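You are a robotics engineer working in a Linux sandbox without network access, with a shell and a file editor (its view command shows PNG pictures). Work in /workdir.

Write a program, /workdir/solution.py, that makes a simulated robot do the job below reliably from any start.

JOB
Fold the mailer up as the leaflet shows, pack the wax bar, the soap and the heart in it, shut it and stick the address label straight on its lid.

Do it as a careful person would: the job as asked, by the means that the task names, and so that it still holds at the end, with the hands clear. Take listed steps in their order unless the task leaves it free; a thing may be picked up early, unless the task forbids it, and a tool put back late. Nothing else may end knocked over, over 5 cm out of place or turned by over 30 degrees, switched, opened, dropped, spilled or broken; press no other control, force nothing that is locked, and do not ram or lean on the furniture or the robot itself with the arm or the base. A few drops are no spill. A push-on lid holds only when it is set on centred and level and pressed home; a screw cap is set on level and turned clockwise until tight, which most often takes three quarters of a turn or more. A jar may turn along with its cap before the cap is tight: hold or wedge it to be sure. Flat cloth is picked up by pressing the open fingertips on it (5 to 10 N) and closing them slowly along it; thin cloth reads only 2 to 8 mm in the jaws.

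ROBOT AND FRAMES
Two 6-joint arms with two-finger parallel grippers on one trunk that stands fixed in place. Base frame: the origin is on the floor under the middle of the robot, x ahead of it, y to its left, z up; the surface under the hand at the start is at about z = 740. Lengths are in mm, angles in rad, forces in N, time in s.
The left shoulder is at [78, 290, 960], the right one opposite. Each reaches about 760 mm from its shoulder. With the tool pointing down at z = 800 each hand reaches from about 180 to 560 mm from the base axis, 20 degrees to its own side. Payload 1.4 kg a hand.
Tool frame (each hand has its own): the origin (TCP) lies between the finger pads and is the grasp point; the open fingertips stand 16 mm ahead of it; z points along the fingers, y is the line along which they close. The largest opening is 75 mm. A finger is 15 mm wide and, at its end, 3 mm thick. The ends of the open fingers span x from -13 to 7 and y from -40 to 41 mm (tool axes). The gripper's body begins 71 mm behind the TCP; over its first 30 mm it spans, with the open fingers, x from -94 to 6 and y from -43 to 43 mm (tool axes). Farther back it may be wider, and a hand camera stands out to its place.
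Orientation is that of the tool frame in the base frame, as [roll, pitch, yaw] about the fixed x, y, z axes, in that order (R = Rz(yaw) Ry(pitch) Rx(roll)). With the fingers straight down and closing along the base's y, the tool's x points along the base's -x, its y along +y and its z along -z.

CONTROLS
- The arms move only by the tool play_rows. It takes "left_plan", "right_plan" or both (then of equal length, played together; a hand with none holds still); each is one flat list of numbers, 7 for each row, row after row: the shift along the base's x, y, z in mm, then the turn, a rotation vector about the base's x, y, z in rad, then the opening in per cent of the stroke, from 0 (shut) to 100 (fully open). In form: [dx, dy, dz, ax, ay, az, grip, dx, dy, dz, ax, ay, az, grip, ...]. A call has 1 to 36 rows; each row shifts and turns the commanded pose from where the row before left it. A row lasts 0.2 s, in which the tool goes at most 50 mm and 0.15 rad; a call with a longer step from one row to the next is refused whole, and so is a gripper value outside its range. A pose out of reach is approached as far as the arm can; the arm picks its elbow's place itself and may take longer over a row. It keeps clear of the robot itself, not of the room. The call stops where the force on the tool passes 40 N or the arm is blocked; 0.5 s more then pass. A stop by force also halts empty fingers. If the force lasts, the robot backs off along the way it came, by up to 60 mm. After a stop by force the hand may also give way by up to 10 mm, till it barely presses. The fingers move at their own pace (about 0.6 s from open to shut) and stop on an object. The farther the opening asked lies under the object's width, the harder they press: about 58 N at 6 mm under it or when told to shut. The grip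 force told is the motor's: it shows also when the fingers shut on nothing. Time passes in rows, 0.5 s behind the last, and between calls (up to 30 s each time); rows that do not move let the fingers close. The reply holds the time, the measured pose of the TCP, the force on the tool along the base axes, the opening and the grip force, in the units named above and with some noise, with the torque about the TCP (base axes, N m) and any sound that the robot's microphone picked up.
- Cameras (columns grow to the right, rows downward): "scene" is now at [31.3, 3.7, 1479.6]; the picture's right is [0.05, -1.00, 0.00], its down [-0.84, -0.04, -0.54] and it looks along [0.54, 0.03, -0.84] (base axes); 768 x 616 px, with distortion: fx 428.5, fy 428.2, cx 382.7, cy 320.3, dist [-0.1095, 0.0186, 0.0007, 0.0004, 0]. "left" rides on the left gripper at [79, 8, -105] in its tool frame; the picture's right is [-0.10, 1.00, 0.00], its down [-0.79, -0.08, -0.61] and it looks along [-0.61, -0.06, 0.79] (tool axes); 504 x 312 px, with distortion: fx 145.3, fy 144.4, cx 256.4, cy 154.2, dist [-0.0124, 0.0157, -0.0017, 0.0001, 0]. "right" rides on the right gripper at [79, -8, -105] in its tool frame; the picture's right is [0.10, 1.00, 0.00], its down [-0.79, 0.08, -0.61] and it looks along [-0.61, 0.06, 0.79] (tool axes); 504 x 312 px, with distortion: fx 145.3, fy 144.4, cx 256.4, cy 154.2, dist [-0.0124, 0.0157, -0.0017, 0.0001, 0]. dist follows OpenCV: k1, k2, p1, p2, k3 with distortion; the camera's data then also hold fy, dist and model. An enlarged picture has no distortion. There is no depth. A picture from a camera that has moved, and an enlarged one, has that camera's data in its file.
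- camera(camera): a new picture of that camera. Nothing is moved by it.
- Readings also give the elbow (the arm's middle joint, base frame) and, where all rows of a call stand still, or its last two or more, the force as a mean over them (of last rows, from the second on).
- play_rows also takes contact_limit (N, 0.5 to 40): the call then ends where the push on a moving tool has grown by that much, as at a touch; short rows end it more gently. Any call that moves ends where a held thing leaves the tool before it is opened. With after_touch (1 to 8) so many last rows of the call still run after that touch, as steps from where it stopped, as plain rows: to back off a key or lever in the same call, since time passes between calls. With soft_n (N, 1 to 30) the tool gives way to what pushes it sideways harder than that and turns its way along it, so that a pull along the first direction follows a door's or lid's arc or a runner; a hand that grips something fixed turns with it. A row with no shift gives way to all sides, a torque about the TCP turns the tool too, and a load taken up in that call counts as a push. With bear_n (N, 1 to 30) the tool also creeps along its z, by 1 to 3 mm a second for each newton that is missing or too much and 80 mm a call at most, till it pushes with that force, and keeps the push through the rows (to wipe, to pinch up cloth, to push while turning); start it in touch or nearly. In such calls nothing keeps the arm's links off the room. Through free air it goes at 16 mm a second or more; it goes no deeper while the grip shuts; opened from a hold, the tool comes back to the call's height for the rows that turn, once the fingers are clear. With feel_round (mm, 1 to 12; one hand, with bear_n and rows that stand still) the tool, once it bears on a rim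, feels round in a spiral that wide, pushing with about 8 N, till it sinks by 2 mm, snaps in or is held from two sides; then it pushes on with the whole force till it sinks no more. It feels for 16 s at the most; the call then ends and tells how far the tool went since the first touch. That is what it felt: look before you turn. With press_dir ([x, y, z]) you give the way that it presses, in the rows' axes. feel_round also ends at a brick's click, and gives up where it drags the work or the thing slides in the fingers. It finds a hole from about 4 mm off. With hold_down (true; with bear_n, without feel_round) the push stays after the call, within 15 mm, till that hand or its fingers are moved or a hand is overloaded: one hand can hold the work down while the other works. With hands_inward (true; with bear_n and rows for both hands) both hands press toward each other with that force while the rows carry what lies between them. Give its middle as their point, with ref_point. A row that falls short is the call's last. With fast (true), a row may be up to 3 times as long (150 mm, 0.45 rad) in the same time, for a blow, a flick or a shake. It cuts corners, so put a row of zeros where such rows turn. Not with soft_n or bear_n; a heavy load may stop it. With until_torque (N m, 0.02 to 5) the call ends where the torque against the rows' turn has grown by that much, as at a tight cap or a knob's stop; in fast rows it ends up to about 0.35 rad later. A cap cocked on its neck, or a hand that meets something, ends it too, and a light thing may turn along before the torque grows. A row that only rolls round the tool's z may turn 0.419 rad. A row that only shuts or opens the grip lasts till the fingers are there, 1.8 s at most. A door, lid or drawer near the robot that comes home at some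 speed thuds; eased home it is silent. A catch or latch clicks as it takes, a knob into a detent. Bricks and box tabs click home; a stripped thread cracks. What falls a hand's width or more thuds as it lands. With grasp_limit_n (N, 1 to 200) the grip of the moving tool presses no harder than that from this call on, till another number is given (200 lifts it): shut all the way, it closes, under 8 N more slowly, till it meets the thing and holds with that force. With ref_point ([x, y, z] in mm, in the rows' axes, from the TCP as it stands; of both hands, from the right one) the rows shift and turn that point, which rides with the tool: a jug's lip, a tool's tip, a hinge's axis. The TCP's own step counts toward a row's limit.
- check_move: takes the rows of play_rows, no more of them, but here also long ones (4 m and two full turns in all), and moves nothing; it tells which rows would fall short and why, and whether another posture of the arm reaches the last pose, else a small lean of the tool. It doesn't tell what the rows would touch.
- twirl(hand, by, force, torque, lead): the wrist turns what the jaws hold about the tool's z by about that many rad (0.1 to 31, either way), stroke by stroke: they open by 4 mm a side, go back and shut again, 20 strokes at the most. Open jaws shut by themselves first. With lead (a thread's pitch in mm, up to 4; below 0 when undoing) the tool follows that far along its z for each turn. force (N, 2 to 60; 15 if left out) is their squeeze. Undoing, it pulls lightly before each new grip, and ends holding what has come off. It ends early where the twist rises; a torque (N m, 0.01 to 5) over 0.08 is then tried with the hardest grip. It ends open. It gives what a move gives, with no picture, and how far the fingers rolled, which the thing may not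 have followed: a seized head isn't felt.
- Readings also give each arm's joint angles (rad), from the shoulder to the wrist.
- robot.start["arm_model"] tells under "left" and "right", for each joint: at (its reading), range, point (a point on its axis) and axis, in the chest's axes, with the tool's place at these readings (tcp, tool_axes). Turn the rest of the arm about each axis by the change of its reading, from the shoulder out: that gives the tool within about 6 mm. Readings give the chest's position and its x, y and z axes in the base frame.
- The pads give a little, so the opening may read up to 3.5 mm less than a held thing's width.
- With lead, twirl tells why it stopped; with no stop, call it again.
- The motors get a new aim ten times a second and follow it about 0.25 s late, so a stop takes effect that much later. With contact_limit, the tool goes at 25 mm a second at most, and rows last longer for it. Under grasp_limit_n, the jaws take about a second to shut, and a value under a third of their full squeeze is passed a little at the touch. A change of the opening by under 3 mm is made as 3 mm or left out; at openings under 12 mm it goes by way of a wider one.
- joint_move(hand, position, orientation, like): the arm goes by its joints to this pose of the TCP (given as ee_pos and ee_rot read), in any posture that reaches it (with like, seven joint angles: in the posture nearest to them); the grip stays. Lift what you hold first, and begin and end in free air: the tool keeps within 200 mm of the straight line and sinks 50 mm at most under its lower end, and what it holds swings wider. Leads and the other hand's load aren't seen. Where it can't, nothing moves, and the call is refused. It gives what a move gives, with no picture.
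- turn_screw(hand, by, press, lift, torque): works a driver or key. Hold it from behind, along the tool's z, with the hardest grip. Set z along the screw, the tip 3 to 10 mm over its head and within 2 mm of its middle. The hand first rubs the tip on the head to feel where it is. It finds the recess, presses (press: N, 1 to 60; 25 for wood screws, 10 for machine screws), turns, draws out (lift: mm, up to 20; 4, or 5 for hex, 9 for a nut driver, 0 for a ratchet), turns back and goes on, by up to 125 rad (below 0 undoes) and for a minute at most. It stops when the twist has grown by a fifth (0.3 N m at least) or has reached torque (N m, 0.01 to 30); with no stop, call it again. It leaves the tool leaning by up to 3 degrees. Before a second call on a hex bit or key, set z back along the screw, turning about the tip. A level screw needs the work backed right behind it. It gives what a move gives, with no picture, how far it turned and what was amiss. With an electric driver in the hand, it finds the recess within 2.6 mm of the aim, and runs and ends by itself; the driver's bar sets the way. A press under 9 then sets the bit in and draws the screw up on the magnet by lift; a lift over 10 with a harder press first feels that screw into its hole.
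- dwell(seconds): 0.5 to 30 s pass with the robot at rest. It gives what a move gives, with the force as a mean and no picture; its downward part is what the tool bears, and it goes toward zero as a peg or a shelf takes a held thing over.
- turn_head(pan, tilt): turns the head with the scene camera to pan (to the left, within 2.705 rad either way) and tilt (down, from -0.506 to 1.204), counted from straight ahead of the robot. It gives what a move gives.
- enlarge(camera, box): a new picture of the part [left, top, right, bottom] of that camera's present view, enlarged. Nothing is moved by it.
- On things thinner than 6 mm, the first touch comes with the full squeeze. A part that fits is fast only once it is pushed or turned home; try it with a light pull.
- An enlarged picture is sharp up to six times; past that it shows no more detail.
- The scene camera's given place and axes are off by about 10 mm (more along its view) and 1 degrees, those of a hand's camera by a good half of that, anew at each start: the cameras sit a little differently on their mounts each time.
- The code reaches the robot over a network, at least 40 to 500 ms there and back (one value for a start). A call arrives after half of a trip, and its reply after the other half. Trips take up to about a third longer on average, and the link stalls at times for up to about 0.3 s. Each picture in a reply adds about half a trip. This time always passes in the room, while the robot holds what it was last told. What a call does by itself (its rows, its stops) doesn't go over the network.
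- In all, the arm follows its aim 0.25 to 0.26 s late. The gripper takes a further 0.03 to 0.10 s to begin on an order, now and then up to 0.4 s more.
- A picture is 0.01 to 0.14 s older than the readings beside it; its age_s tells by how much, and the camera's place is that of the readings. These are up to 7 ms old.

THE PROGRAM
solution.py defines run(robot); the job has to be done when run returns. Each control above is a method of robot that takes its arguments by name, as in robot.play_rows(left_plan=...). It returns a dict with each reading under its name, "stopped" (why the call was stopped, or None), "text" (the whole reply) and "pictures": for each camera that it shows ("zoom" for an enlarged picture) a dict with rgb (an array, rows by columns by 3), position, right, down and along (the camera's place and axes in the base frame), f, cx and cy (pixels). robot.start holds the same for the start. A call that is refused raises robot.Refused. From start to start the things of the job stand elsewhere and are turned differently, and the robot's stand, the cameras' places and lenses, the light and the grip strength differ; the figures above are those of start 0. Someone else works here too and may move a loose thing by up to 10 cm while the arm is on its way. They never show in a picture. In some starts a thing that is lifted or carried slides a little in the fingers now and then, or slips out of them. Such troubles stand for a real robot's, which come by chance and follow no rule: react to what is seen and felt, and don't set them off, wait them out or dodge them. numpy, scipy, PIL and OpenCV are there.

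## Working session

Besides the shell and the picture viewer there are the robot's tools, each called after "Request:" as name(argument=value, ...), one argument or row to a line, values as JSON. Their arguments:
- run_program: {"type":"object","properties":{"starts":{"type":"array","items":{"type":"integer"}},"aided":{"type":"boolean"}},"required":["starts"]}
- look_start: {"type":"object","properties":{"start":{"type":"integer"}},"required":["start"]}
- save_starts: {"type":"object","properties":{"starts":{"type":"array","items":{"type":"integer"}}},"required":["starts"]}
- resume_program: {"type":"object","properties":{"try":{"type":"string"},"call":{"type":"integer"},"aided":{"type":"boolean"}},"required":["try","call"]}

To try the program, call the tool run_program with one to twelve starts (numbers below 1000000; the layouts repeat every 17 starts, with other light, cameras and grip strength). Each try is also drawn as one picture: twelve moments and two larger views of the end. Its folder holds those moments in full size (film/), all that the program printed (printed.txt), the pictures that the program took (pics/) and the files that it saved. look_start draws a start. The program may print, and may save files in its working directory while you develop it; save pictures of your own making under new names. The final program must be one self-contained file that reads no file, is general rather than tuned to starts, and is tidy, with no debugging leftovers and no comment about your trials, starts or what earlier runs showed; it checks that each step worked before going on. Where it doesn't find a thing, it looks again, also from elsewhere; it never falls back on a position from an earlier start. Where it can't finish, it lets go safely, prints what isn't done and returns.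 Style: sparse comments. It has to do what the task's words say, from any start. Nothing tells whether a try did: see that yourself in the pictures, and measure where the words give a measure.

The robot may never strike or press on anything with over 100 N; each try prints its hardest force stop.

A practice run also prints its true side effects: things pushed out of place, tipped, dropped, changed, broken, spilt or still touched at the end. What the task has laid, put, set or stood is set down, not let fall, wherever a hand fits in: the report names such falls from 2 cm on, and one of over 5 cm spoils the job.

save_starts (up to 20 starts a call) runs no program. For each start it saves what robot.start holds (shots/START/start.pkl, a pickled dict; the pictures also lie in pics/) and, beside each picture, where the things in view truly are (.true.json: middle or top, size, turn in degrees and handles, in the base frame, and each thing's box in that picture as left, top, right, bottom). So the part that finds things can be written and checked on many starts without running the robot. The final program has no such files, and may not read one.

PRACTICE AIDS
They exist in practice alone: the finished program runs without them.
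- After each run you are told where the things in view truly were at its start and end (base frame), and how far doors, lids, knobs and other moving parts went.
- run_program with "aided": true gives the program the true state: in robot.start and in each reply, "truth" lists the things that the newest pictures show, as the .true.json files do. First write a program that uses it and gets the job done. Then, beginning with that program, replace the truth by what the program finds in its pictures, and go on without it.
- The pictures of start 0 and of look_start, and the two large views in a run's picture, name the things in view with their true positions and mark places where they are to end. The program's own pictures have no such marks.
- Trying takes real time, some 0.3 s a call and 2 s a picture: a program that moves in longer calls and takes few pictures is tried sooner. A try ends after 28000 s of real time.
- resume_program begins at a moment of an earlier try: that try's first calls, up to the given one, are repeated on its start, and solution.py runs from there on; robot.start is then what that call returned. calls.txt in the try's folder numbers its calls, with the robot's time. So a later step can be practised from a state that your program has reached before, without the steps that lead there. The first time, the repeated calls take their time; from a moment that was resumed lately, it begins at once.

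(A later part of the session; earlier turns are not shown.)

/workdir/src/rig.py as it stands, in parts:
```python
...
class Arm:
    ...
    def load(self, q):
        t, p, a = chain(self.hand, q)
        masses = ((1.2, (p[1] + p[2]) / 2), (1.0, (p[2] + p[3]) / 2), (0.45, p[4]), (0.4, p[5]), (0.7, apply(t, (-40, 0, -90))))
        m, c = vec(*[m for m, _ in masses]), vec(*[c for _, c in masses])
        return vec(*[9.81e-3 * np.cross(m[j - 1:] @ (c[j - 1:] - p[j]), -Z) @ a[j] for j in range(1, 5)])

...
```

```bash
cd /workdir; cat src/model.py src/slide.py src/calib.py src/blank.py
```

```text
class Panel:
    """A stiff piece of the mailer, with its crease, in the flat blank's coordinates."""

    def __init__(self, parent, hinge, out, corners):
        self.parent = parent
        c = vec(*corners)
        self.corners = c if cv2.contourArea(np.float32(c), True) > 0 else c[::-1]
        # The crease's frame: x runs out along the flat panel, y along the crease, z up.
        self.crease = pose((*hinge, CARD / 2), frame(Z, np.cross(Z, (*out, 0))))
        side = np.roll(self.corners, -1, 0) - self.corners
        self.normals = side[:, ::-1] * (1, -1) / np.linalg.norm(side, axis=1, keepdims=True)
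        self.offsets = (self.normals * self.corners).sum(1)
        lo, hi = self.corners.min(0), self.corners.max(0)
        grid = np.mgrid[lo[0] + 3:hi[0]:8, lo[1] + 3:hi[1]:8].reshape(2, -1).T
        dots = np.concatenate([self.corners, along_polygon(self.corners, 5, 0)[0], grid[self.beyond(grid) < 0]])
        self.dots = np.column_stack([dots, np.full(len(dots), CARD / 2)])
        self.rim, along = along_polygon(self.corners, 4.0, 1.5)
        self.rim_along = np.column_stack([along, np.zeros(len(along))])
        self.face = grid[self.beyond(grid) < -4][::3]

    def beyond(self, p):
        return (p[..., :2] @ self.normals.T - self.offsets).max(-1)


def make_panels():
    def both(half):
        return flat_outline(vec(*half))

    panels = {"floor": Panel(None, (0, 0), (1, 0), both([(98.25, -59), (98.25, 59)])),
              "front": Panel("floor", (0, -59), (0, -1), both([(94.8, -121.3), (94.8, -59)])),
              "back": Panel("floor", (0, 59), (0, 1), both([(94.8, 59), (94.8, 122)])),
              "lid": Panel("back", (0, 122), (0, 1), both([(87.05, 122), (87.05, 236.9)])),
              "tuck": Panel("lid", (0, 236.9), (0, 1), both([(82.5, 236.9), (82.2, 272), (80.2, 281), (75, 288), (68, 292), (59, 293.5)]))}
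    ear = vec((94.8, 63), (146.5, 63), (149.5, 66), (149.5, 104), (124, 117.5), (94.8, 119.5))
    wing = vec((87.05, 124), (97, 126.6), (106.5, 131), (115, 138), (123, 146), (132.2, 158.6), (141, 173.8), (141, 211), (87.05, 230))
    for hand in HANDS:
        s = -SIDE[hand]
        for name, parent, x, y, corners in (
                ("front ear", "front", 94.8, -91, ear * (1, -1)), ("back ear", "back", 94.8, 91, ear), ("wing", "lid", 87.05, 192, wing),
                ("outer", "floor", 98.25, 0, [(98.25, -60.1), (161.3, -60.1), (161.3, 60.1), (98.25, 60.1)]),
                ("top", hand + " outer", 161.3, 0, [(161.3, -56), (168.1, -55.7), (168.1, 55.7), (161.3, 56)]),
                ("inner", hand + " top", 168.1, 0, [(168.1, -55.7), (229, -53), (229, 53), (168.1, 55.7)])):
            panels[hand + " " + name] = Panel(parent, (s * x, y), (s, 0), vec(*corners) * (s, 1))
    return panels


PANELS = make_panels()


class Mailer:
    """Where the mailer lies and how far each crease is folded, in degrees."""

    def __init__(self, place, angles=None):
        self.place = place
        self.angle = dict.fromkeys(PANELS, 0.0) | (angles or {})

    def bent(self, angles):
        return Mailer(self.place, self.angle | angles)

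    def poses(self):
        out = {None: self.place}
        for name, p in PANELS.items():
            out[name] = out[p.parent] @ p.crease @ pose((0, 0, 0), turn(Y, -self.angle[name])) @ inv(p.crease)
        return out

    def crease(self, name):
        return self.poses()[PANELS[name].parent] @ PANELS[name].crease

    def dots(self, names=PANELS):
        poses = self.poses()
        return np.concatenate([apply(poses[n], PANELS[n].dots) for n in names])


def hull(points):
    return spatial.ConvexHull(points).equations


def brick(xs, ys, zs):
    return vec(*[(x, y, z) for x in xs for y in ys for z in zs])


FINGER_CUTS = [brick((6, x), (0, y), (z,)) for x, y, z in ((-5, 2, 0), (-31, 5.5, -25), (-64, 15, -50), (-94, 24, -60), (-94, 24, -72))]
FINGER = [np.concatenate(pair) for pair in zip(FINGER_CUTS, FINGER_CUTS[1:])]
BODY = [brick((-94, 6), (-45, 45), (-72, -97)), brick((61, 97), (-26, 26), (-102, -140)), brick((0, 70), (-14, 14), (-105, -135))]
FINGER_HULLS, BODY_HULLS = [hull(p) for p in FINGER], [hull(p) for p in BODY]


def to_segment(points, a, b):
    s = np.clip((points - a) @ (b - a) / ((b - a) @ (b - a)), 0, 1)
    return np.linalg.norm(points - a - s[:, None] * (b - a), axis=1)


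class Shape:
    """The room that one arm takes up with its fingertips at t."""

    def __init__(self, arm, t, gap=0.0):
        q, self.room = arm.joints(t)
        self.t, self.gap = t, gap
        p = apply(t @ inv(chain(arm.hand, q)[0] @ TIP), chain(arm.hand, q)[1])
        self.links = [(apply(t, (-44, 0, -110)), p[4], 33), (p[4], p[3], 43), (p[3], p[2], 45), (p[2], p[1], 50)]

    def distance(self, points, fingers=True):
        """How far each point is from the arm."""
        v = apply(inv(self.t), points)
        d = [(v @ h[:, :3].T + h[:, 3]).max(1) for h in BODY_HULLS]
        if fingers:
            v[:, 1] = np.abs(v[:, 1]) - self.gap / 2
            d += [(v @ h[:, :3].T + h[:, 3]).max(1) for h in FINGER_HULLS]
        return np.min(d + [to_segment(points, a, b) - r for a, b, r in self.links], 0)

    def parts(self):
        fingers = [(p + (0, self.gap / 2, 0)) * (1, s, 1) for p in FINGER for s in (1, -1)]
        return [(apply(self.t, p), 0) for p in fingers + BODY] + [(vec(a, b), r) for a, b, r in self.links]

    def balls(self):
        finger = np.concatenate(FINGER_CUTS) + (0, self.gap / 2, 0)
        corners = apply(self.t, np.concatenate([finger, finger * (1, -1, 1), brick((-94, -44, 6), (-45, 0, 45), (-72, -97)), BODY[1]]))
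        balls = [(*(a + (b - a) * s), r) for a, b, r in self.links for s in np.linspace(0, 1, 5)]
        return np.concatenate([np.column_stack([corners, np.zeros(len(corners))]), balls])

    def apart(self, other):
        return min((a.distance(b[:, :3]) - b[:, 3]).min() for a, b in ((self, other.balls()), (other, self.balls())))

    def off_table(self):
        b = np.delete(self.balls(), np.r_[0:8, 20:28], 0)
        return (b[:, 2] - b[:, 3]).min() - TABLE

    def off_trunk(self):
        b = self.balls()[:-7]
        return (np.linalg.norm(np.maximum(np.abs(b[:, :3] - (0, 0, 880)) - (150, 420, 25), 0), axis=1) - b[:, 3]).min()


def hand_pose(p, lean_x, lean_y, spin):
    """Fingertips at p, the camera toward the bearing spin, and the wrist then leaned toward x and y, in degrees."""
    return pose(p, rot(vec(-lean_y, lean_x, 0) * DEG) @ turn(Z, spin + 180) @ DOWN)


def finger_pose(hand, p):
    """A hand that points down at p, leaning toward its own shoulder as far as its reach asks for."""
    out = vec(p[0] - 60, p[1] - 300 * SIDE[hand], 0)
    lean = np.clip((np.linalg.norm(out) - 380) / 4.5, 0, 40) * DEG
    z = unit(unit(out) * math.tan(lean) - Z - SIDE[hand] * 0.2 * Y)
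    return pose(p, frame(z, unit(Y + 0.3 * SIDE[hand] * X)))


def find_table_edge(view):
    """How far ahead the table begins, where the work is done."""
    xs, ys = np.meshgrid(np.arange(100, 640, 2.0), np.arange(-400, 501, 10.0))
    uv = view.project(np.stack([xs, ys, 0 * xs + TABLE], -1))
    rgb, wood = view.sample(view.rgb, uv), view.sample(view.wood, uv) > 0.5
    r, g, _ = np.median(rgb[wood & (xs > 340)], 0)
    top = wood & (rgb[..., 1] > 0.68 * g) & (rgb[..., 1] > (g / r - 0.07) * rgb[..., 0])
    step = ndimage.correlate1d(top.astype(float), np.repeat([-1.0, 1.0], 10), axis=1)

    def fit(line):
        columns = np.round((line[0] + line[1] * ys[:, 0] - 100) / 2).astype(int)
        return step[np.arange(len(ys)), columns.clip(0)].sum()

    x, slope = max(((x, k) for x in range(130, 380, 3) for k in np.arange(-0.2, 0.21, 0.02)), key=fit)
    return x + 120 * abs(slope)


def between(a, b, s, pivot=(0, 48, 0)):
    """Part of the way from place a to place b, turning about the blank's middle."""
    return blend(a @ pose(pivot), b @ pose(pivot), s) @ inv(pose(pivot))


FOLLOW = 0.7


def off_card(points):
    return np.min([p.beyond(points) for p in PANELS.values()], 0)


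def choose_fingers(rig, mailer, goal, edge):
    """Two points on the flat blank by which the hands can take it to the goal, though they slip on it."""
    grid = np.mgrid[-210:211:15, -105:286:15].reshape(2, -1).T
    grid = np.column_stack([grid, np.full(len(grid), CARD)])
    shares = np.linspace(0, 1, 5)
    tracks = np.stack([apply(between(mailer.place, goal, s / FOLLOW), grid) for s in shares], 1)
    slips = np.stack([apply(inv(between(mailer.place, goal, s)), tracks[:, k]) for k, s in enumerate(shares)], 1)
    on_card = np.max([off_card(slips + d) for d in 10 * vec(X, Y, -X, -Y)], (0, 2)) < 2
    usable = {}
    for h in HANDS:
        reach = np.linalg.norm(tracks[..., :2] - (60, 300 * SIDE[h]), axis=-1)
        ok = (tracks[..., 0] > max(edge + 25, 270)) & (reach > 250) & (reach < 560) & (tracks[..., 1] > -215)
        usable[h] = np.flatnonzero(ok.all(1) & on_card), np.maximum(reach.max(1) - 430, 0)
    (i, far_i), (j, far_j) = usable[L], usable[R]
    across = (tracks[i][:, None, :, 1] - tracks[j][:, :, 1]).min(-1)
    span = np.linalg.norm(grid[i][:, None] - grid[j], axis=-1)
    off = np.linalg.norm((grid[i][:, None] + grid[j]) / 2 - (0, 48, CARD), axis=-1)
    cost = np.abs(span - 320) + 0.5 * off + 0.7 * (far_i[i][:, None] + far_j[j]) + np.maximum(160 - across, 0)
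    cost[(across < 100) | (span < 220)] = np.inf
    for k in np.argsort(cost, None)[:12]:
        a, b = np.unravel_index(k, cost.shape)
        if np.isfinite(cost[a, b]):
            shapes = [[Shape(rig.arm[h], finger_pose(h, p)) for p in tracks[n]] for h, n in ((L, i[a]), (R, j[b]))]
            if all(min(l.room, r.room) > 0.08 and l.apart(r) > 20 and min(l.off_trunk(), r.off_trunk()) > 10 for l, r in zip(*shapes)):
                return {L: grid[i[a]], R: grid[j[b]]}
    return None


def stroke(rig, mailer, goal, points, press=4.0):
    """Presses on two points of the blank and slides it toward the goal."""
    def ways(s, up=0.0, down=0.0, drag=0.0):
        out = {}
        for h, p in points.items():
            here, ahead = (apply(between(mailer.place, goal, k / FOLLOW), p) for k in (s, s + 0.01))
            out[h] = Way(finger_pose(h, here + up * Z), 0, -down * Z + drag * unit(ahead - here + 1e-6))
        return out

    def paths(steps):
        return {h: [w[h] for w in steps] for h in HANDS}

    rig.travel(paths([ways(0, 90), ways(0, 30)]))
    rig.move(paths([ways(0, 8), ways(0), ways(0, down=press)] + [ways(s, 0, press, 0.5 * press) for s in np.linspace(0, 1, 7)]), 16)
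    show(rig,'stroke')
    let_up(rig, HANDS, 90)


def let_up(rig, hands, height):
    """Takes the push off where the hands have got to, and lifts them."""
    for h in hands:
        rig.way[h] = Way(rig.at(h), rig.way[h].gap, rig.force(h))
    rig.move({h: [rig.at(h), shifted(rig.at(h), 10 * Z), shifted(rig.at(h), height * Z)] for h in hands})


def slide_flat(rig, mailer, goal, edge):
    """Slides the flat blank clear of the things round it, turns it there and brings it to the goal."""
    middle = vec(edge + 205, 20, TABLE)
    for _ in range(16):
        turning = abs(wrap(yaw_of(goal) - yaw_of(mailer.place)))
        if turning < 4 and np.linalg.norm(goal[:3, 3] - mailer.place[:3, 3]) < 12:
            return mailer
        aim = goal
        if turning > 25:
            centred = np.linalg.norm(apply(mailer.place, (0, 48, 0)) - middle) < 35
            aim = pose(middle, (goal if centred else mailer.place)[:3, :3]) @ pose((0, -48, 0))
        for share in 0.8 ** np.arange(10):
            there = between(mailer.place, aim, share)
            points = choose_fingers(rig, mailer, there, edge)
            if points:
                break
        else:
            raise GiveUp("the blank lies where the hands can't slide it")
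        log('plan',brief(mailer),'->',brief(Mailer(there)),points[L][:2],points[R][:2])
        stroke(rig, mailer, there, points)
        mailer = see_flat(rig)
    raise GiveUp("the blank doesn't follow the hands")


def shapes_now(rig):
    return [Shape(rig.arm[h], rig.at(h), rig.width(h)) for h in HANDS]


def see_flat(rig):
    place, share = find_flat_blank([rig.scene_view()], OUTLINE)
    view = rig.close_up(apply(place, (0, 50, 0)), 330)
    return fit_mailer([(view, arm_mask(view, shapes_now(rig)))], Mailer(place), [], (20, 12, 6, 3, 2))[0]


def fingertip_ray(view):
    """Direction to the end of the shut fingers in an enlarged picture of their own camera."""
    grey = view.rgb.astype(np.float32)
    dark = (np.abs(view.tint) < 0.12 * grey.mean(2) + 5) & (grey.max(2) < 110) & ~view.wood
    labels, _ = ndimage.label(ndimage.binary_opening(dark, np.ones((7, 7))))
    rows = np.bincount(labels[-3][labels[-3] > 0], minlength=2)
    ys, xs = np.nonzero(labels == rows.argmax())
    if not rows.any() or ys.min() < 5:
        return None
    top = ys < ys.min() + 25
    if not 15 < np.ptp(xs[top]) < 60:
        return None
    return (vec(xs[top].mean(), ys.min()) - view.c) / view.f


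def survey_poses(hand, middle):
    s, out = SIDE[hand], []
    for dx, dy, z, lean_x, lean_y, spin in ((-20, 40, 190, 0, 25, 0), (-90, 110, 130, 40, 0, 30), (-110, 40, 120, 10, 10, -70),
                                            (40, 110, 120, 30, 15, -110), (90, 0, 120, -20, 35, -40), (-20, -90, 120, 15, 20, 10),
                                            (-100, -30, 110, 0, 0, 50), (0, 90, 110, 25, 30, 60), (10, 20, 100, 0, 25, -10)):
        r = turn(X, -lean_x * s) @ turn(Y, -lean_y) @ turn(Z, spin * s) @ DOWN
        out.append(pose(middle + vec(dx, dy * s, z), r))
    return out


def calibrate_arm(rig, hand, blank):
    arm = rig.arm[hand]
    middle = apply(blank, (0, 50, 0))
    middle[:2] = np.clip(middle[:2], (390, -60), (470, 60))
    for t in survey_poses(hand, middle):
        if arm.joints(t)[1] < 0.03:
            continue
        rig.travel({hand: Way(t, 0)})
        view, q = rig.hand_view(hand), rig.joints(hand)
        if not arm.shots:
            view.pose = blank @ inv(find_flat_blank([view], OUTLINE)[0]) @ view.pose
        found = locate_camera(view, blank, OUTLINE, (25, 18, 12, 8, 5, 3, 2)[2 * (len(arm.shots) > 2):])
        if found is None or len(found[0]) < 70 or found[3] > 0.22:
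            continue
        arm.shots.append((q, arm.load(q), view.pose, len(found[0])))
        if arm.tip_ray is None:
            arm.tip_ray = fingertip_ray(rig.hand_view(hand, [216, 120, 300, 172]))
        errors = arm.fit()
        rig.way[hand] = Way(arm.tip(rig.aim[hand]), 0)
    rig.travel({hand: [shifted(rig.way[hand].t, (0, 0, 80)), PARK[hand]]})
    return errors


# Half of the flat mailer in its own frame: x to its right, y toward the lid, origin in the middle of the floor.
HALF = vec((10, -121.3), (95, -121.3), (95, -119.5), (124, -117.5), (149.5, -104), (149.5, -66), (146.5, -63),
           (96, -63), (96, -59), (105, -60.1), (161.3, -60.1), (161.3, -56), (229, -53), (229, 53), (161.3, 56),
           (161.3, 60.1), (105, 60.1), (96, 59), (96, 63), (146.5, 63), (149.5, 66), (149.5, 104), (124, 117.5),
           (95, 119.5), (95, 122), (88, 124), (97, 126.6), (106.5, 131), (115, 138), (123, 146), (132.2, 158.6),
           (141, 173.8), (141, 211), (87.5, 230), (87.5, 237), (82.5, 237), (82.2, 272), (80.2, 281), (75, 288),
           (68, 292), (59, 293.5))
OUTLINE = flat_outline(HALF)
```

```bash
cd /workdir; cat src/vis0.py src/track.py
```

```text
TABLE = 740.0
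CARD = 2.7


class View:
    """A picture with its camera's lens and pose."""

    def __init__(self, pic):
        self.rgb = np.ascontiguousarray(pic["rgb"])
        self.h, self.w = self.rgb.shape[:2]
        self.f = vec(pic["f"], pic.get("fy", pic["f"]))
        self.c = vec(pic["cx"], pic["cy"])
        self.dist = np.asarray(pic.get("dist", np.zeros(5)), float)
        axes = np.array([pic["right"], pic["down"], pic["along"]], float).T
        self.given = pose(pic["position"], Rotation.from_matrix(axes).as_matrix())
        self.pose = self.given
        r, g, b = np.moveaxis(self.rgb.astype(np.float32), -1, 0)
        self.tint = (g + b) / 2 - r
        self.hue = self.tint / (r + g + b + 30)
        self.teal = (self.tint > 0.17 * (g + r) + 4) & (g > 0.8 * b)
        self.wood = (r - b > 0.17 * (r + b) + 6) & (g > 0.6 * r) & (r > 45)

    def project(self, points, at=None):
        v = apply(inv(self.pose if at is None else at), points)
        n = v[..., :2] / np.maximum(v[..., 2:], 1.0)
        x, y = n[..., 0], n[..., 1]
        k1, k2, p1, p2, _ = self.dist
        r2 = np.minimum(x * x + y * y, 6.0)
        k = 1 + k1 * r2 + k2 * r2 * r2
        bent = np.stack([x * k + 2 * p1 * x * y + p2 * (r2 + 2 * x * x), y * k + p1 * (r2 + 2 * y * y) + 2 * p2 * x * y], -1)
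        return np.where(v[..., 2:] > 5, bent * self.f + self.c, -1e4)

    def rays(self, uv):
        k = vec((self.f[0], 0, self.c[0]), (0, self.f[1], self.c[1]), (0, 0, 1))
        n = cv2.undistortPoints(np.asarray(uv, float).reshape(-1, 1, 2), k, self.dist)[:, 0]
        return np.column_stack([n, np.ones(len(n))]) @ self.pose[:3, :3].T

    def on_level(self, uv, z):
        d = self.rays(uv)
        return self.pose[:3, 3] + d * ((z - self.pose[2, 3]) / d[:, 2:])

    def sample(self, image, uv, outside=0.0):
        uv = np.asarray(uv, np.float32)
        flat = uv.reshape(-1, 2)
        n = len(flat)
        flat = np.concatenate([flat, np.zeros((-n % 512, 2), np.float32)]).reshape(-1, 512, 2)
        out = cv2.remap(np.asarray(image, np.float32), flat, None, cv2.INTER_LINEAR, borderValue=(outside,) * 4)
        return out.reshape(-1, *image.shape[2:])[:n].reshape(*uv.shape[:-1], *image.shape[2:])

    def inside(self, uv, margin=2):
        return ((uv >= margin) & (uv <= vec(self.w, self.h) - 1 - margin)).all(-1)


def level(x, y, yaw, z=TABLE):
    return pose((x, y, z), turn(Z, yaw))


def yaw_of(t):
    return math.degrees(math.atan2(t[1, 0], t[0, 0]))


def along_polygon(poly, spacing, margin=2.0, closed=True):
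    """Points along a polygon's sides with each side's direction."""
    points, tangents = [], []
    for a, b in zip(poly, np.roll(poly, -1, 0) if closed else poly[1:]):
        length = np.linalg.norm(b - a)
        if length > 2 * margin + 1:
            n = max(1, int((length - 2 * margin) / spacing))
            for s in margin + (np.arange(n) + 0.5) * (length - 2 * margin) / n:
                points.append(a + (b - a) * s / length)
                tangents.append((b - a) / length)
    return np.array(points), np.array(tangents)


def flat_outline(half):
    return np.concatenate([half, half[::-1] * (-1, 1)])


def find_flat_blank(views, outline):
    """Coarse pose of the flat blank from its colour, with the share of it that fits."""
    cell = 4.0
    xs, ys = np.meshgrid(np.arange(-120, 1100, cell), np.arange(-800, 800, cell), indexing="ij")
    grid = np.stack([xs, ys, 0 * xs + TABLE + CARD], -1)
    vote = np.zeros(xs.shape, np.float32)
    for v in views:
        vote += v.sample(v.teal.astype(np.float32) - v.wood, v.project(grid))
    vote = np.clip(vote, -1, 1)
    best, k = (-1e9,), 80
    for yaw in range(0, 360, 3):
        shape = np.zeros((2 * k + 1, 2 * k + 1), np.uint8)
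        p = outline @ turn(Z, yaw)[:2, :2].T / cell + k
        cv2.fillPoly(shape, [np.int32(p[:, ::-1] * 16)], 1, shift=4)
        score = cv2.matchTemplate(vote, shape.astype(np.float32), cv2.TM_CCORR) / shape.sum()
        i, j = np.unravel_index(score.argmax(), score.shape)
        best = max(best, (score[i, j], xs[i + k, 0], ys[0, j + k], yaw))
    return level(*best[1:]), best[0]


def find_edges(view, points, outward, reach):
    """Where the card's colour ends near each point, looking outward: pixels, normals and which were found."""
    uv = view.project(points)
    side = view.project(points + np.cross(Z, outward)) - uv
    normal = side[:, ::-1] * (1, -1) / (np.linalg.norm(side, axis=1, keepdims=True) + 1e-9)
    normal *= np.sign(((view.project(points + outward) - uv) * normal).sum(1, keepdims=True))
    s = np.arange(-reach - 3, reach + 3.01, 0.5)
    line = uv[:, None] + s[None, :, None] * normal[:, None]
    tint = ndimage.gaussian_filter1d(view.sample(view.tint, line), 1.2, axis=1)
    teal, wood = view.sample(view.teal, line), view.sample(view.wood, line)
    drop = tint[:, :-2] - tint[:, 2:]
    k = 6 + (drop[:, 5:-5] * (1 - 0.3 * np.abs(s[6:-6]) / reach)).argmax(1)
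    i = np.arange(len(k))
    a, b, c = drop[i, k - 2], drop[i, k - 1], drop[i, k]
    offset = s[k] + 0.5 * np.clip(0.5 * (a - c) / np.minimum(a - 2 * b + c, -1e-6), -1, 1)
    beyond = np.minimum(k[:, None] + np.arange(3, 12), len(s) - 1)
    ok = (teal[i, k - 5] > 0.5) & (wood[i[:, None], beyond].max(1) > 0.5) & (b > 4)
    ok &= view.inside(line[i, k - 6]) & view.inside(line[i, k + 6])
    return uv + offset[:, None] * normal, normal, ok


def outline_points(outline, spacing=5.0):
    p, t = along_polygon(outline, spacing)
    return np.column_stack([p, np.full(len(p), CARD)]), np.column_stack([t[:, 1], -t[:, 0], np.zeros(len(p))])


def locate_camera(view, blank, outline, reaches=(25, 18, 12, 8, 5, 3, 2)):
    """Moves the view's pose until the flat blank's outline fits; gives the edges that were used."""
    points, outward = outline_points(outline)
    points, outward = apply(blank, points), outward @ blank[:3, :3].T
    start, x = view.pose, np.zeros(6)
    scale = vec(1, 1, 1, 0.01, 0.01, 0.01)
    for reach in reaches:
        uv, normal, ok = find_edges(view, points, outward, reach)
        if ok.sum() < 20:
            view.pose = start
            return None

        def error(x):
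            e = ((view.project(points[ok], start @ nudge(x * scale)) - uv[ok]) * normal[ok]).sum(1)
            return np.concatenate([e, x * reach * 0.01])

        fit = optimize.least_squares(error, x, loss="cauchy", f_scale=reach / 5, max_nfev=15)
        x = fit.x
        view.pose = start @ nudge(x * scale)
    good = np.flatnonzero(ok)[np.abs(fit.fun[:-6]) < 1.0]
    return good, uv[good], normal[good], float(np.median(np.abs(fit.fun[:-6])))


def locate_flat(view, blank, outline, reaches=(20, 12, 6, 3, 3)):
    points, outward = outline_points(outline)
    for reach in reaches:
        uv, normal, ok = find_edges(view, apply(blank, points), outward @ blank[:3, :3].T, reach)
        if ok.sum() < 20:
            return None

        def error(x):
            return ((view.project(apply(blank @ level(*x, 0), points[ok])) - uv[ok]) * normal[ok]).sum(1)

        blank = blank @ level(*optimize.least_squares(error, np.zeros(3), loss="cauchy", f_scale=reach / 5, max_nfev=15).x, 0)
    return blank


SIDES = max(len(p.corners) for p in PANELS.values())
NORMALS = vec(*[np.resize(p.normals, (SIDES, 2)) for p in PANELS.values()])
OFFSETS = vec(*[np.resize(p.offsets, SIDES) for p in PANELS.values()])


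def family(name):
    return [name] + [n for child, p in PANELS.items() if p.parent == name for n in family(child)]


def face_seen(poses, eye, rays):
    """For each ray, the number of the panel whose coloured face it meets first; -1 for a cut edge or none."""
    back = vec(*[inv(poses[n]) for n in PANELS])
    o, d = back[:, :3, :3] @ eye + back[:, :3, 3], rays @ back[:, :3, :3].transpose(0, 2, 1)
    depths = []
    for z in (CARD * (o[:, 2] > CARD / 2), CARD * (o[:, 2] <= CARD / 2)):
        s = (z - o[:, 2])[:, None] / (d[..., 2] + 1e-12)
        p = o[:, None, :2] + s[..., None] * d[..., :2]
        inside = ((p @ NORMALS.transpose(0, 2, 1)) < OFFSETS[:, None] + 0.01).all(-1) & (s > 0)
        depths.append(np.where(inside, s, np.inf))
    depths = np.concatenate(depths + [np.full((1, len(rays)), 1e9)])
    first = depths.argmin(0)
    return np.where(first < len(PANELS), first, -1)


class Edges:
    """The places in a view where the given panels' colour should end, as the model has it."""

    def __init__(self, view, mailer, names, hidden):
        poses, eye, order = mailer.poses(), view.pose[:3, 3], list(PANELS)
        local, owner, uv, normal, faces, face_owner = [], [], [], [], [], []
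        for n in names:
            p, t = PANELS[n], poses[n]
            z = CARD * (apply(inv(t), eye)[2] > CARD / 2)
            rim = np.column_stack([p.rim, np.full(len(p.rim), z)])
            a, b = view.project(apply(t, [rim, rim + p.rim_along]))
            local.append(rim)
            uv.append(a)
            normal.append((b - a)[:, ::-1] * ((-1, 1) if z else (1, -1)))
            faces.append(apply(t, np.column_stack([p.face, np.full(len(p.face), z)])))
            owner += [order.index(n)] * len(rim)
            face_owner += [order.index(n)] * len(p.face)
        local, owner, uv, normal = np.concatenate(local), np.array(owner), np.concatenate(uv), np.concatenate(normal)
        normal /= np.linalg.norm(normal, axis=1, keepdims=True) + 1e-9
        faces = view.project(np.concatenate(faces))
        probes = np.concatenate([uv - 2 * normal, uv + 2 * normal, faces])
        seen = face_seen(poses, eye, view.rays(probes))
        free = view.inside(probes, 4) & (view.sample(hidden, probes) < 0.5)
        n = len(uv)
        ok = (seen[:n] == owner) & (seen[n:2 * n] < 0) & free[:n] & free[n:2 * n]
        self.view, self.local, self.owner, self.uv, self.normal = view, local[ok], owner[ok], uv[ok], normal[ok]
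        self.faces = faces[(seen[2 * n:] == face_owner) & free[2 * n:]]

    def tealness(self, uv):
        return np.clip((self.view.sample(self.view.hue, uv) - 0.03) / 0.09, 0, 1) if len(uv) else np.zeros(0)

    def evidence(self):
        return np.max([self.tealness(self.uv + (k - 2) * self.normal) * (1 - self.tealness(self.uv + (k + 2) * self.normal))
                       for k in (-2, 0, 2)], 0)

    def score(self):
        return (self.evidence() - 0.35).sum() - (1 - self.tealness(self.faces)).sum()

    def snap(self, reach):
        """Moves each place to the nearest end of the colour; tells which were found."""
        if not len(self.uv):
            return np.zeros(0, bool)
        s = np.arange(-reach - 3, reach + 3.01, 0.5)
        line = self.uv[:, None] + s[None, :, None] * self.normal[:, None]
        tint, teal = ndimage.gaussian_filter1d(self.view.sample(self.view.tint, line), 1.2, axis=1), self.tealness(line)
        drop = (tint[:, 5:-7] - tint[:, 7:-5]) * teal[:, 2:-10] * (1 - teal[:, 10:-2])
        k = (drop * (1 - 0.5 * np.abs(s[6:-6]) / reach)).argmax(1)
        i = np.arange(len(k))
        self.uv = self.uv + s[k + 6, None] * self.normal
        return (teal[i, k + 2] > 0.6) & (teal[i, k + 10] < 0.5) & (drop[i, k] > 2)

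    def miss(self, poses):
        t = vec(*[poses[n] for n in PANELS])[self.owner]
        points = (t[:, :3, :3] @ self.local[..., None])[..., 0] + t[:, :3, 3]
        return ((self.view.project(points) - self.uv) * self.normal).sum(1)


def arm_mask(view, shapes):
    mask = np.zeros((view.h, view.w), np.uint8)
    for shape in shapes:
        for part, radius in shape.parts():
            depth = apply(inv(view.pose), part)[:, 2].min()
            if depth > 20:
                outline = cv2.convexHull(np.int32(np.clip(view.project(part), -20000, 20000)))
                cv2.fillConvexPoly(mask, outline, 1)
                cv2.polylines(mask, [outline], True, 1, int(min(2 * (radius + 3) * view.f[0] / depth, 900)) + 1)
    return mask.astype(np.float32)


def scan_crease(view, hidden, mailer, names, angles, step=2.0):
    """The best fitting angle, the same for each of the named creases."""
    def score(a):
        return Edges(view, mailer.bent(dict.fromkeys(names, a)), family(names[0]), hidden).score()

    best = max(np.arange(angles[0], angles[1] + step, step), key=score)
    return mailer.bent(dict.fromkeys(names, float(best)))


def fit_mailer(views, mailer, free, reaches=(8, 5, 3, 2), stay=1.0):
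    """Fits the mailer's place and the named creases to the views; gives it with the share of its edges that fit."""
    start, x = mailer, np.zeros(3 + len(free))

    def model(x):
        return Mailer(start.place @ level(*x[:3], 0), start.angle | {n: start.angle[n] + a for n, a in zip(free, x[3:])})

    for reach in reaches:
        edges = [Edges(v, model(x), PANELS, hidden) for v, hidden in views]
        found = np.concatenate([e.snap(reach) for e in edges])

        def error(x):
            poses = model(x).poses()
            return np.concatenate([e.miss(poses) for e in edges]) * found

        r = error(x)
        jac = np.column_stack([(error(x + 0.05 * d) - r) / 0.05 for d in np.eye(len(x))])
        prior, dx = np.diag(np.concatenate([np.full(3, 0.02 * stay), np.full(len(free), 0.05)])), 0 * x
        for _ in range(8):
            w = 1 / (1 + ((r + jac @ dx) / (0.3 * reach)) ** 2)
            dx = -np.linalg.solve(jac.T @ (jac * w[:, None]) + prior, jac.T @ (r * w) + prior @ x)
        x = x + dx
    good = found & (np.abs(r + jac @ dx) < 1.5)
    owner = np.concatenate([e.owner for e in edges])
    return model(x), {n: (good[owner == i].sum(), (owner == i).sum()) for i, n in enumerate(PANELS)}
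```

```bash
cd /workdir; cat dev/dev.py dev/e9.py dev/e13.py dev/e14.py dev/plan.py dev/lib.py dev/p2.py; ls pics start0/pics shots/0 shots/0/pics
```

```text
import os, sys, pickle, traceback
np.set_printoptions(precision=1, suppress=True, linewidth=200)
LOG = open('log.txt', 'w')
def log(*a):
    print(*[round(float(v), 2) if isinstance(v, (float, np.floating)) else v for v in a], file=LOG, flush=True)

class Spy:
    def __init__(s, robot, n=0):
        s._r = robot; s.n = n; s.truth = robot.start.get('truth'); s.start = robot.start; s.Refused = robot.Refused; s.t = 0
    def __getattr__(s, k):
        f = getattr(s._r, k)
        def g(**kw):
            s.n += 1
            r = f(**kw)
            if r.get('truth'): s.truth = r['truth']
            s.t = r.get('time_s', s.t)
            if r.get('stopped'): log('   STOP', s.n, r['stopped'][:150])
            if k == 'play_rows':
                for l in r['text'].split('\n'):
                    if not l.startswith(('time_s', 'left_', 'right_', 'chest', 'head pan', 'left joints', 'right joints', 'stopped', 'stops so far')): log('   TEXT', s.n, l[:170])
            return r
        return g

def _pack(o):
    if isinstance(o, Spy): return ('@robot',)
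    if type(o) is globals().get(type(o).__name__) and type(o).__module__ == __name__ and hasattr(o, '__dict__'):
        return ('@obj', type(o).__name__, {k: _pack(v) for k, v in o.__dict__.items()})
    if isinstance(o, dict): return {k: _pack(v) for k, v in o.items() if k not in ('pictures',)}
    if isinstance(o, list): return [_pack(v) for v in o]
    return o
def _unpack(o, robot):
    if isinstance(o, tuple) and len(o) and isinstance(o[0], str) and o[0] == '@robot': return robot
    if isinstance(o, tuple) and len(o) and isinstance(o[0], str) and o[0] == '@obj':
        x = object.__new__(globals()[o[1]]); x.__dict__.update({k: _unpack(v, robot) for k, v in o[2].items()}); return x
    if isinstance(o, dict): return {k: _unpack(v, robot) for k, v in o.items()}
    if isinstance(o, list): return [_unpack(v, robot) for v in o]
    return o
def checkpoint(name, state, spy):
    log('CHECKPOINT', name, 'call', spy.n, 't', spy.t)
    pickle.dump((spy.n, _pack(state)), open(f'cp_{name}.pkl', 'wb'))
def restore(path, robot):
    n, st = pickle.load(open('/workdir/runs/' + path, 'rb')); spy = Spy(robot, n)
    return _unpack(st, spy), spy
def angles(spy):
    return {t['name'].replace('mailer ', '').replace('left', 'L').replace('right', 'R').replace(' wall', ''): round(t['now']) for t in spy.truth or [] if 'now' in t and abs(t['now']) > .6}, [(t['centre'], t['yaw'], t['tilt']) for t in spy.truth or [] if t['name'] == 'mailer']
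def show(rig, tag, B=None, hands=HANDS):
    Bi = inv(B) if B is not None else np.eye(4)
    log(rig.robot.n, tag, *[f"{h[0].upper()}{apply(Bi, rig.tip(h))} e{Bi[:3,:3]@(rig.tip(h)-rig.way[h].t[:3,3])} f{Bi[:3,:3]@rig.force(h)} g{rig.width(h)}" for h in hands])
def brief(m):
    return f"[{m.place[0,3]:.1f} {m.place[1,3]:.1f} {yaw_of(m.place):.1f}] "+' '.join(f"{k.replace('left ','L').replace('right ','R').replace(' ear','E')}={v:.1f}" for k,v in m.angle.items() if abs(v)>0.05)
_k = [0]
def snap(rig, p, rad=200, tag=''):
    v = rig.close_up(np.asarray(p, float), rad); log(rig.robot.n, '  snap', _k[0], tag, *angles(rig.robot)); cv2.imwrite(f's{_k[0]:02d}.jpg', v.rgb[..., ::-1]); _k[0] += 1
    return v
def hsnap(rig, h, box=None):
    v = rig.hand_view(h, box); log(rig.robot.n, '  hsnap', _k[0], *angles(rig.robot)); cv2.imwrite(f's{_k[0]:02d}.jpg', v.rgb[..., ::-1]); _k[0] += 1
    return v
def overlay(view, m, hidden=None):
    im = view.rgb.copy()
    e = Edges(view, m, PANELS, np.zeros((view.h, view.w), np.float32) if hidden is None else hidden)
    if hidden is not None: im[hidden > .5] //= 2
    for p, ev in zip(e.uv, e.evidence()): cv2.circle(im, tuple(np.int32(p * 8)), 12, (255, 255, 0) if ev > .5 else (255, 0, 255), -1, cv2.LINE_AA, 3)
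    return im
def run(robot):
    robot=Spy(robot); rig=Rig(robot)
    rig.travel({h:Way(PARK[h],0) for h in HANDS})
    v=rig.look_at(vec(450,0,740)); edge=find_table_edge(v)
    blank,sc=find_flat_blank([v],OUTLINE)
    v=rig.close_up(apply(blank,(0,60,0)),340); r=locate_camera(v,blank,OUTLINE,(30,20,12,8,5,3,3))
    rig.scene_fix=inv(v.given)@v.pose; rig.scene.pose=v.pose; log(edge,sc,len(r[0]),r[3],brief(Mailer(blank)))
    for h in HANDS:
        e=calibrate_arm(rig,h,blank); log(h,e)
    m=slide_flat(rig,Mailer(blank),level(max(390,edge+140),-10,0),edge); log(brief(m))
    snap(rig,m.place[:3,3],330)
    checkpoint('A',[rig,m,edge],robot)
def run(robot):
    (rig,m,edge),robot=restore('021_start4/cp_A.pkl',robot)
    B=m.place
    def H(p,o,f=(0,0,0),gap=0,off=(0,0,0)): return Way(B@hand_pose(vec(*p),*o)@pose(-vec(*off)),gap,B[:3,:3]@vec(*f))
    ho=(-1,-48,179)
    def S(tag): show(rig,tag,B); snap(rig,apply(B,(0,100,80)),220)
    rig.travel({R:[H((-25,-60,90),ho),H((-25,-25,25),ho)]})
    rig.move({R:[H((-25,-25,2),ho),H((-25,-25,2),ho,(0,0,-15))]},8)
    t0,F,press=-20,3,2
    def K(p,t,f=(0,0,0),lx=0): return H(p,(lx,t,180),f,0,(0,-2,0))
    def W(a,t,r=293,F=F,lx=0):
        p=apply(Mailer(np.eye(4),{'back':a,'lid':a,'tuck':.25*a}).poses()['tuck'],(-30,r,0)); u=unit(vec(-30,59,0)-p)
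        return K(p,t,F*u+0.1*a*vec(0,u[2],-u[1]),lx)
    rig.travel({L:[K((-30,303,60),t0),K((-30,302,20),t0)]})
    rig.move({L:[K((-30,301,0),t0),K((-30,301,0),t0,(0,0,-2))]},8)
    rig.move({L:[K((-30,294,0),t0,(0,-1,-2)),K((-30,294,0),t0,(0,-F-1,-2)),K((-30,294,0),t0,(0,-F,-0.5)),K((-30,294,0),-5,(0,-F,-0.5)),W(0.5,5),W(1.5,20),W(2.5,56),W(4,62,275,1)]},4); S('rolled')
    rig.move({L:[W(8,62,275,0,lx=-20),H((-30,255,80),(-33,65,183))]},8); S('under')
    for p,o in (((-30,226,91),(-32,72,185)),((-30,181,87),(-28,72,185)),((-30,135,87),(-24,71,180)),((-30,102,80),(-15,57,180)),((-30,73,68),(-10,45,180)),((-30,53,57),(0,30,180)),((-30,30,48),(0,10,180))):
        rig.move({L:H(p,o)},10); S(str(p))
    rig.move({L:[H((-30,53,57),(0,30,180)),H((-30,90,60),(-10,45,180))]},10); S('off')
    checkpoint('B1',[rig,m,edge],robot)
def run(robot):
    (rig,m,edge),robot=restore('032_start4/cp_B1.pkl',robot)
    B=m.place
    def H(p,o,f=(0,0,0),gap=0,off=(0,0,0)): return Way(B@hand_pose(vec(*p),*o)@pose(-vec(*off)),gap,B[:3,:3]@vec(*f))
    def S(tag): show(rig,tag,B,[L]); snap(rig,apply(B,(0,60,80)),200); log(robot.t,[(t['name'][7:],t['now']) for t in robot.truth if t.get('now')],angles(robot)[1])
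    def P(a,r=45,F=0): return H((-30,59+r*math.cos(a*DEG)+3*math.sin(a*DEG),1.35+r*math.sin(a*DEG)-3*math.cos(a*DEG)),(0,max(135-a,5),180),F*vec(0,-math.sin(a*DEG),math.cos(a*DEG)))
    off=H((-30,120,50),(-10,55,180))
    rig.move({R:H((-25,-25,2),(-1,-48,179),(0,0,-20))})
    rig.move({L:[P(b,F=2) for b in (70,85,100,112,125)]+[P(138,F=12)]},12); robot.dwell(seconds=4); S(138)
    rig.move({L:[P(b) for b in range(130,70,-15)]+[off]},12); S('rest')
    rig.move({L:[H((-30,200,120),(-10,45,180)),H((-30,200,270),(-20,20,180))]},30)
    checkpoint('B2',[rig,m,edge],robot)
    def Q(a,r=215): return H((-30,59+r*math.cos(a*DEG)-3*math.sin(a*DEG),1.35+r*math.sin(a*DEG)+3*math.cos(a*DEG)),(-20,0,180))
    rig.move({L:[Q(92,260),Q(92)]},30)
    for a in (65,50,35,20):
        rig.move({L:[Q(b) for b in (*range(85,a,-15),a)]},25); robot.dwell(seconds=8); S(a)
        rig.move({L:[Q(b) for b in (*range(a+15,92,15),92)]},25); S('rest')
exec(open('/workdir/dev/lib.py').read())
ARM={h:Arm(h) for h in HANDS}
def margins(hand,place,angles,p,o,gap=0,other=None,sweep=(),near=14,skip=()):
    t=place@hand_pose(p,*o); s=Shape(ARM[hand],t,gap)
    names=[n for n in PANELS if n not in skip]
    dots=np.concatenate([Mailer(place,a).dots(names) for a in (angles,*sweep)]) if not isinstance(angles,np.ndarray) else apply(place,angles)
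    r=np.min([np.linalg.norm(dots-apply(t,(0,k*gap/2,0)),axis=1) for k in (1,-1)],0); k=(r>near)&(r<330)
    d=(s.distance(dots[k])-1.35-np.minimum(8,0.1*r[k]-1)).min()
    b=s.balls()[:-7]
    feeder=(np.maximum(b[:,1]+270,b[:,2]-820)-b[:,3]).min()
    leaflet=(690+0.2*(b[:,2]-740)-b[:,0]-b[:,3]).min()
    ap=s.apart(Shape(ARM[other[0]],place@other[1],other[2] if len(other)>2 else 0)) if other else 99
    return vec(s.room*100-15,d,s.off_table()-8,s.off_trunk()-20,feeder-8,ap-18,leaflet-10)
NAMES='room card table trunk feeder other leaflet'
def solve(hand,places,keys,other=None,fixed=(),w=0.03,opt=True,**kw):
    """keys: (angles,p,o[,gap])"""
    out=[];print(NAMES)
    for i,k in enumerate(keys):
        a,p,o=k[:3]; gap=k[3] if len(k)>3 else 0
        dots=np.concatenate([Mailer(np.eye(4),b).dots([n for n in PANELS if n not in kw.get('skip',())]) for b in (a,*kw.get('sweep',()))])
        def M(x): return np.min([margins(hand,pl,dots,p,x,gap,other,near=kw.get('near',14)) for pl in places],0)
        x=vec(*o)
        if opt and i not in fixed:
            f=lambda x:(np.minimum(M(x),0)**2).sum()+w*w*((x-o)**2).sum()*10
            x=optimize.minimize(f,x,method='Nelder-Mead',options=dict(initial_simplex=np.vstack([x,x+np.eye(3)*10]),xatol=1,fatol=.05,maxfev=150)).x
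        q=np.degrees(ARM[hand].joints(places[0]@hand_pose(p,*x))[0])
        print(np.round(p).astype(int),tuple(int(round(v)) for v in x),np.round(np.minimum(M(x),99)).astype(int),'q',np.round(q).astype(int)); out.append(x)
    return out
def polar(name,angles,r,a,y=0,off=0):
    c=Mailer(np.eye(4),angles).crease(name)
    return apply(c,(r*math.cos(a*DEG)+off*math.sin(a*DEG),y,r*math.sin(a*DEG)-off*math.cos(a*DEG)))
A=[level(385,-20,-4),level(385,0,4),level(435,-10,0)]
import sys,os,pickle,json,glob
os.chdir('/workdir')
_files=[l.strip() for l in open('dev/order.txt') if l.strip()]
exec(compile(''.join(open(f).read() for f in _files),'<src>','exec'),globals())
np.set_printoptions(precision=1, suppress=True, linewidth=200)
def load_pic(path):
    d=json.load(open(path.replace('.png','.json'))); d['rgb']=cv2.imread(path)[...,::-1]; return d
exec(open('/workdir/dev/plan.py').read())
A=[level(385,0,-3),level(385,20,3),level(435,10,0)]
base={'back':79}
sw=[base|{'front':a} for a in (60,90,115,140)]
for hp in ((-60,15,2.7),(-30,15,2.7),(-75,15,2.7)):
  print('hold',hp)
  o=solve(L,A,[(base,vec(*hp),(-15,0,150))],sweep=sw)[0]
  H=(L,hand_pose(hp,*o))
  for x in (35,):
    solve(R,A,[(base,vec(x,-124,0),(0,20,180)),(base|{'front':4},vec(x,-123,4),(0,-35,180)),(base|{'front':4},vec(x,-123,8),(0,-50,180))],H,opt=False)
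    solve(R,A,[(base|{'front':a},polar('front',base,48,a,x,3),(0,-t,180)) for a,t in ((40,45),(90,40),(140,35))],H,opt=False)
pics:
a.png
m0.png
m12.png
m6.png
o0.png
o1.png

shots/0:
pics
start.pkl

shots/0/pics:
000_left.json
000_left.png
000_left.true.json
000_right.json
000_right.png
000_right.true.json
000_scene.json
000_scene.png
000_scene.true.json

start0/pics:
000_left.json
000_left.png
000_right.json
000_right.png
000_scene.json
000_scene.png
```

View /workdir/start0/pics/000_scene.png

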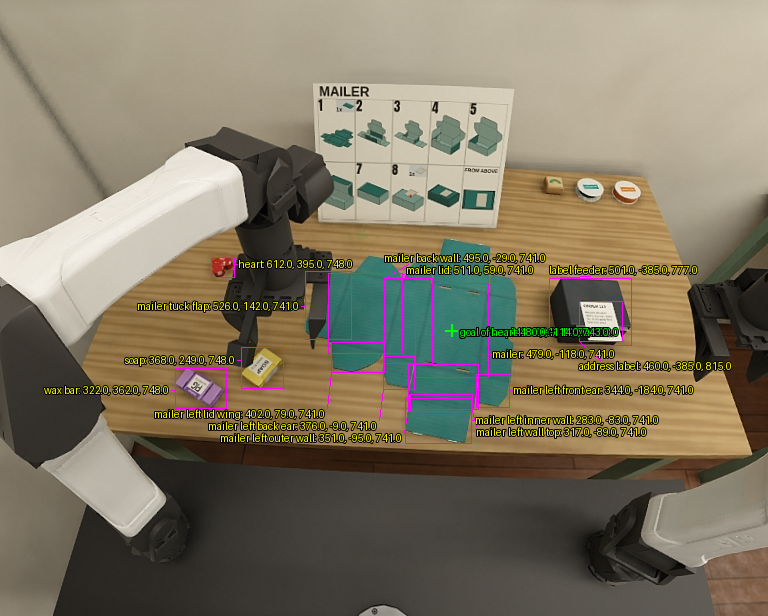

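```bash
cd /workdir; cat shots/0/pics/000_scene.true.json | python3 -c "
import json,sys
d=json.load(sys.stdin)
d=d if isinstance(d,list) else d.get('things',d)
for t in d: print(json.dumps(t)[:330])
"; ls runs runs/035_start4; cat dev/true_poses.json | head -c 1500
```

```text
{"name": "mailer", "centre": [479.0, -118.0, 741.0], "size": [196.0, 118.0, 3.0], "yaw": -10.0, "tilt": 0, "foot_top_z": [740.0, 743.0], "box": [415, 283, 488, 377]}
{"name": "wax bar", "centre": [322.0, 362.0, 748.0], "size": [90.0, 41.0, 16.0], "yaw": 64.0, "tilt": 0, "foot_top_z": [740.0, 756.0], "box": [175, 368, 226, 408]}
{"name": "mailer inside", "top": [480.0, -114.0, 743.0], "size": [152.0, 91.0], "yaw": -10.0}
{"name": "soap", "centre": [368.0, 249.0, 748.0], "size": [68.0, 47.0, 16.0], "yaw": 149.0, "tilt": 0, "foot_top_z": [740.0, 756.0], "box": [241, 347, 283, 388]}
{"name": "heart", "centre": [612.0, 395.0, 748.0], "size": [51.0, 46.0, 16.0], "yaw": 148.0, "tilt": 0, "foot_top_z": [740.0, 756.0], "box": [211, 257, 234, 277]}
{"name": "address label", "centre": [460.0, -385.0, 815.0], "size": [64.0, 84.0, 0.0], "yaw": -90.0, "tilt": 0, "foot_top_z": [814.0, 816.0], "box": [579, 301, 622, 341]}
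{"name": "mailer left lid wing", "centre": [402.0, 79.0, 741.0], "handles": [[382.0, 95.0, 741.0]], "moves": "turns", "axis": [0.18, 0.98, 0.0], "pivot": [425.0, 72.0, 741.0], "now": 0.0, "shut_open": [90.0, 0.0], "box": [331, 342, 384, 372]}
{"name": "mailer left back ear", "centre": [376.0, -9.0, 741.0], "handles": [[354.0, -9.0, 741.0]], "moves": "turns", "axis": [0.18, 0.98, 0.0], "pivot": [402.0, -11.0, 741.0], "now": 0.0, "shut_open": [90.0, 0.0], "box": [383, 356, 414, 389]}
{"name": "label feeder", "centre": [501.0, -385.0, 777.0], "size": [120.0, 118.0, 75.0], "yaw": -90.0, "tilt": 0, "foot_top_z": [740.0, 815.0], "box": [549, 278, 631, 345]}
{"name": "mailer tuck flap", "centre": [526.0, 142.0, 741.0], "handles": [[529.0, 162.0, 741.0]], "moves": "turns", "axis": [0.98, -0.18, 0.0], "pivot": [521.0, 115.0, 741.0], "now": -0.0, "shut_open": [90.0, 0.0], "box": [305, 271, 351, 339]}
{"name": "mailer lid", "centre": [511.0, 59.0, 741.0], "moves": "turns", "axis": [0.98, -0.18, 0.0], "pivot": [501.0, 2.0, 741.0], "now": -0.0, "shut_open": [90.0, 0.0], "box": [328, 273, 402, 353]}
{"name": "mailer left inner wall", "centre": [283.0, -83.0, 741.0], "handles": [[260.0, -79.0, 741.0]], "moves": "turns", "axis": [0.18, 0.98, 0.0], "pivot": [314.0, -88.0, 741.0], "now": 0.0, "shut_open": [90.0, 0.0], "box": [405, 398, 471, 443]}
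{"name": "mailer left wall top", "centre": [317.0, -89.0, 741.0], "moves": "turns", "axis": [0.18, 0.98, 0.0], "pivot": [320.0, -90.0, 741.0], "now": 0.0, "shut_open": [90.0, 0.0], "box": [410, 394, 472, 411]}
{"name": "mailer left outer wall", "centre": [351.0, -95.0, 741.0], "moves": "turns", "axis": [0.18, 0.98, 0.0], "pivot": [382.0, -101.0, 741.0], "now": -0.0, "shut_open": [90.0, 0.0], "box": [408, 364, 478, 409]}
{"name": "mailer back wall", "centre": [495.0, -29.0, 741.0], "moves": "turns", "axis": [0.98, -0.18, 0.0], "pivot": [489.0, -60.0, 741.0], "now": -0.0, "shut_open": [90.0, 0.0], "box": [384, 278, 432, 363]}
{"name": "mailer left front ear", "centre": [344.0, -184.0, 741.0], "handles": [[324.0, -177.0, 741.0]], "moves": "turns", "axis": [0.18, 0.98, 0.0], "pivot": [369.0, -191.0, 741.0], "now": -0.0, "shut_open": [90.0, 0.0], "box": [476, 374, 509, 407]}
runs:
002_start9
003_start9
004_start14
005_start15
005_start9
006_start9
007_start9
008_start9
009_start9
010_start9
011_start9
012_start9
013_start9
014_start9
015_start9
016_start9
017_start9
018_start0
018_start4
019_start14
020_start14
021_start4
021_start8
022_start4
023_start4
024_start4
025_start4
026_start4
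027_start4
028_start4
029_start4
030_start4
031_start4
032_start4
033_start4
034_start4
035_start4

runs/035_start4:
calls.txt
cp_B2.pkl
film
film.png
log.txt
pics
printed.txt
s00.jpg
s01.jpg
s02.jpg
s03.jpg
s04.jpg
s05.jpg
s06.jpg
s07.jpg
s08.jpg
s09.jpg
solution.py
[[478.93057603282836, -118.10148002099488, -10.212783688396238], [442.1915728510627, -37.26522911640314, 146.7198975477637], [340.55950391418486, -151.30786937851468, -111.05632851782435], [431.1715269113135, -84.85495886698196, -134.49954105711942], [386.4426020436225, -65.14198509741436, -14.514586730149365], [487.98245880848884, -162.85675920759257, -130.94695975719483], [510.5606200731839, -164.7558413320802, -27.78009132170342], [342.31197530324704, -127.56709897039899, -85.49878081408943], [425.2061655133718, 111.83896547288623, 169.02173339524236], [395.6824835275936, -48.50597556796085, -77.88361827843818], [455.6236697129448, -145.85459848929338, 41.828114326458014], [441.9638598844988, -164.32355431093052, -46.307407732629], [422.83592697521283, 71.36204851080849, -115.62274377251359], [370.3073053750133, -95.90640536784298, -71.24048259958309], [510.09090679275596, -172.04450036779315, 26.141106320550147], [478.2700518210113, -88.90952506611774, -35.321308331516896], [440.22214381136007, -239.75686045753835, 31.617175060391755]]
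```

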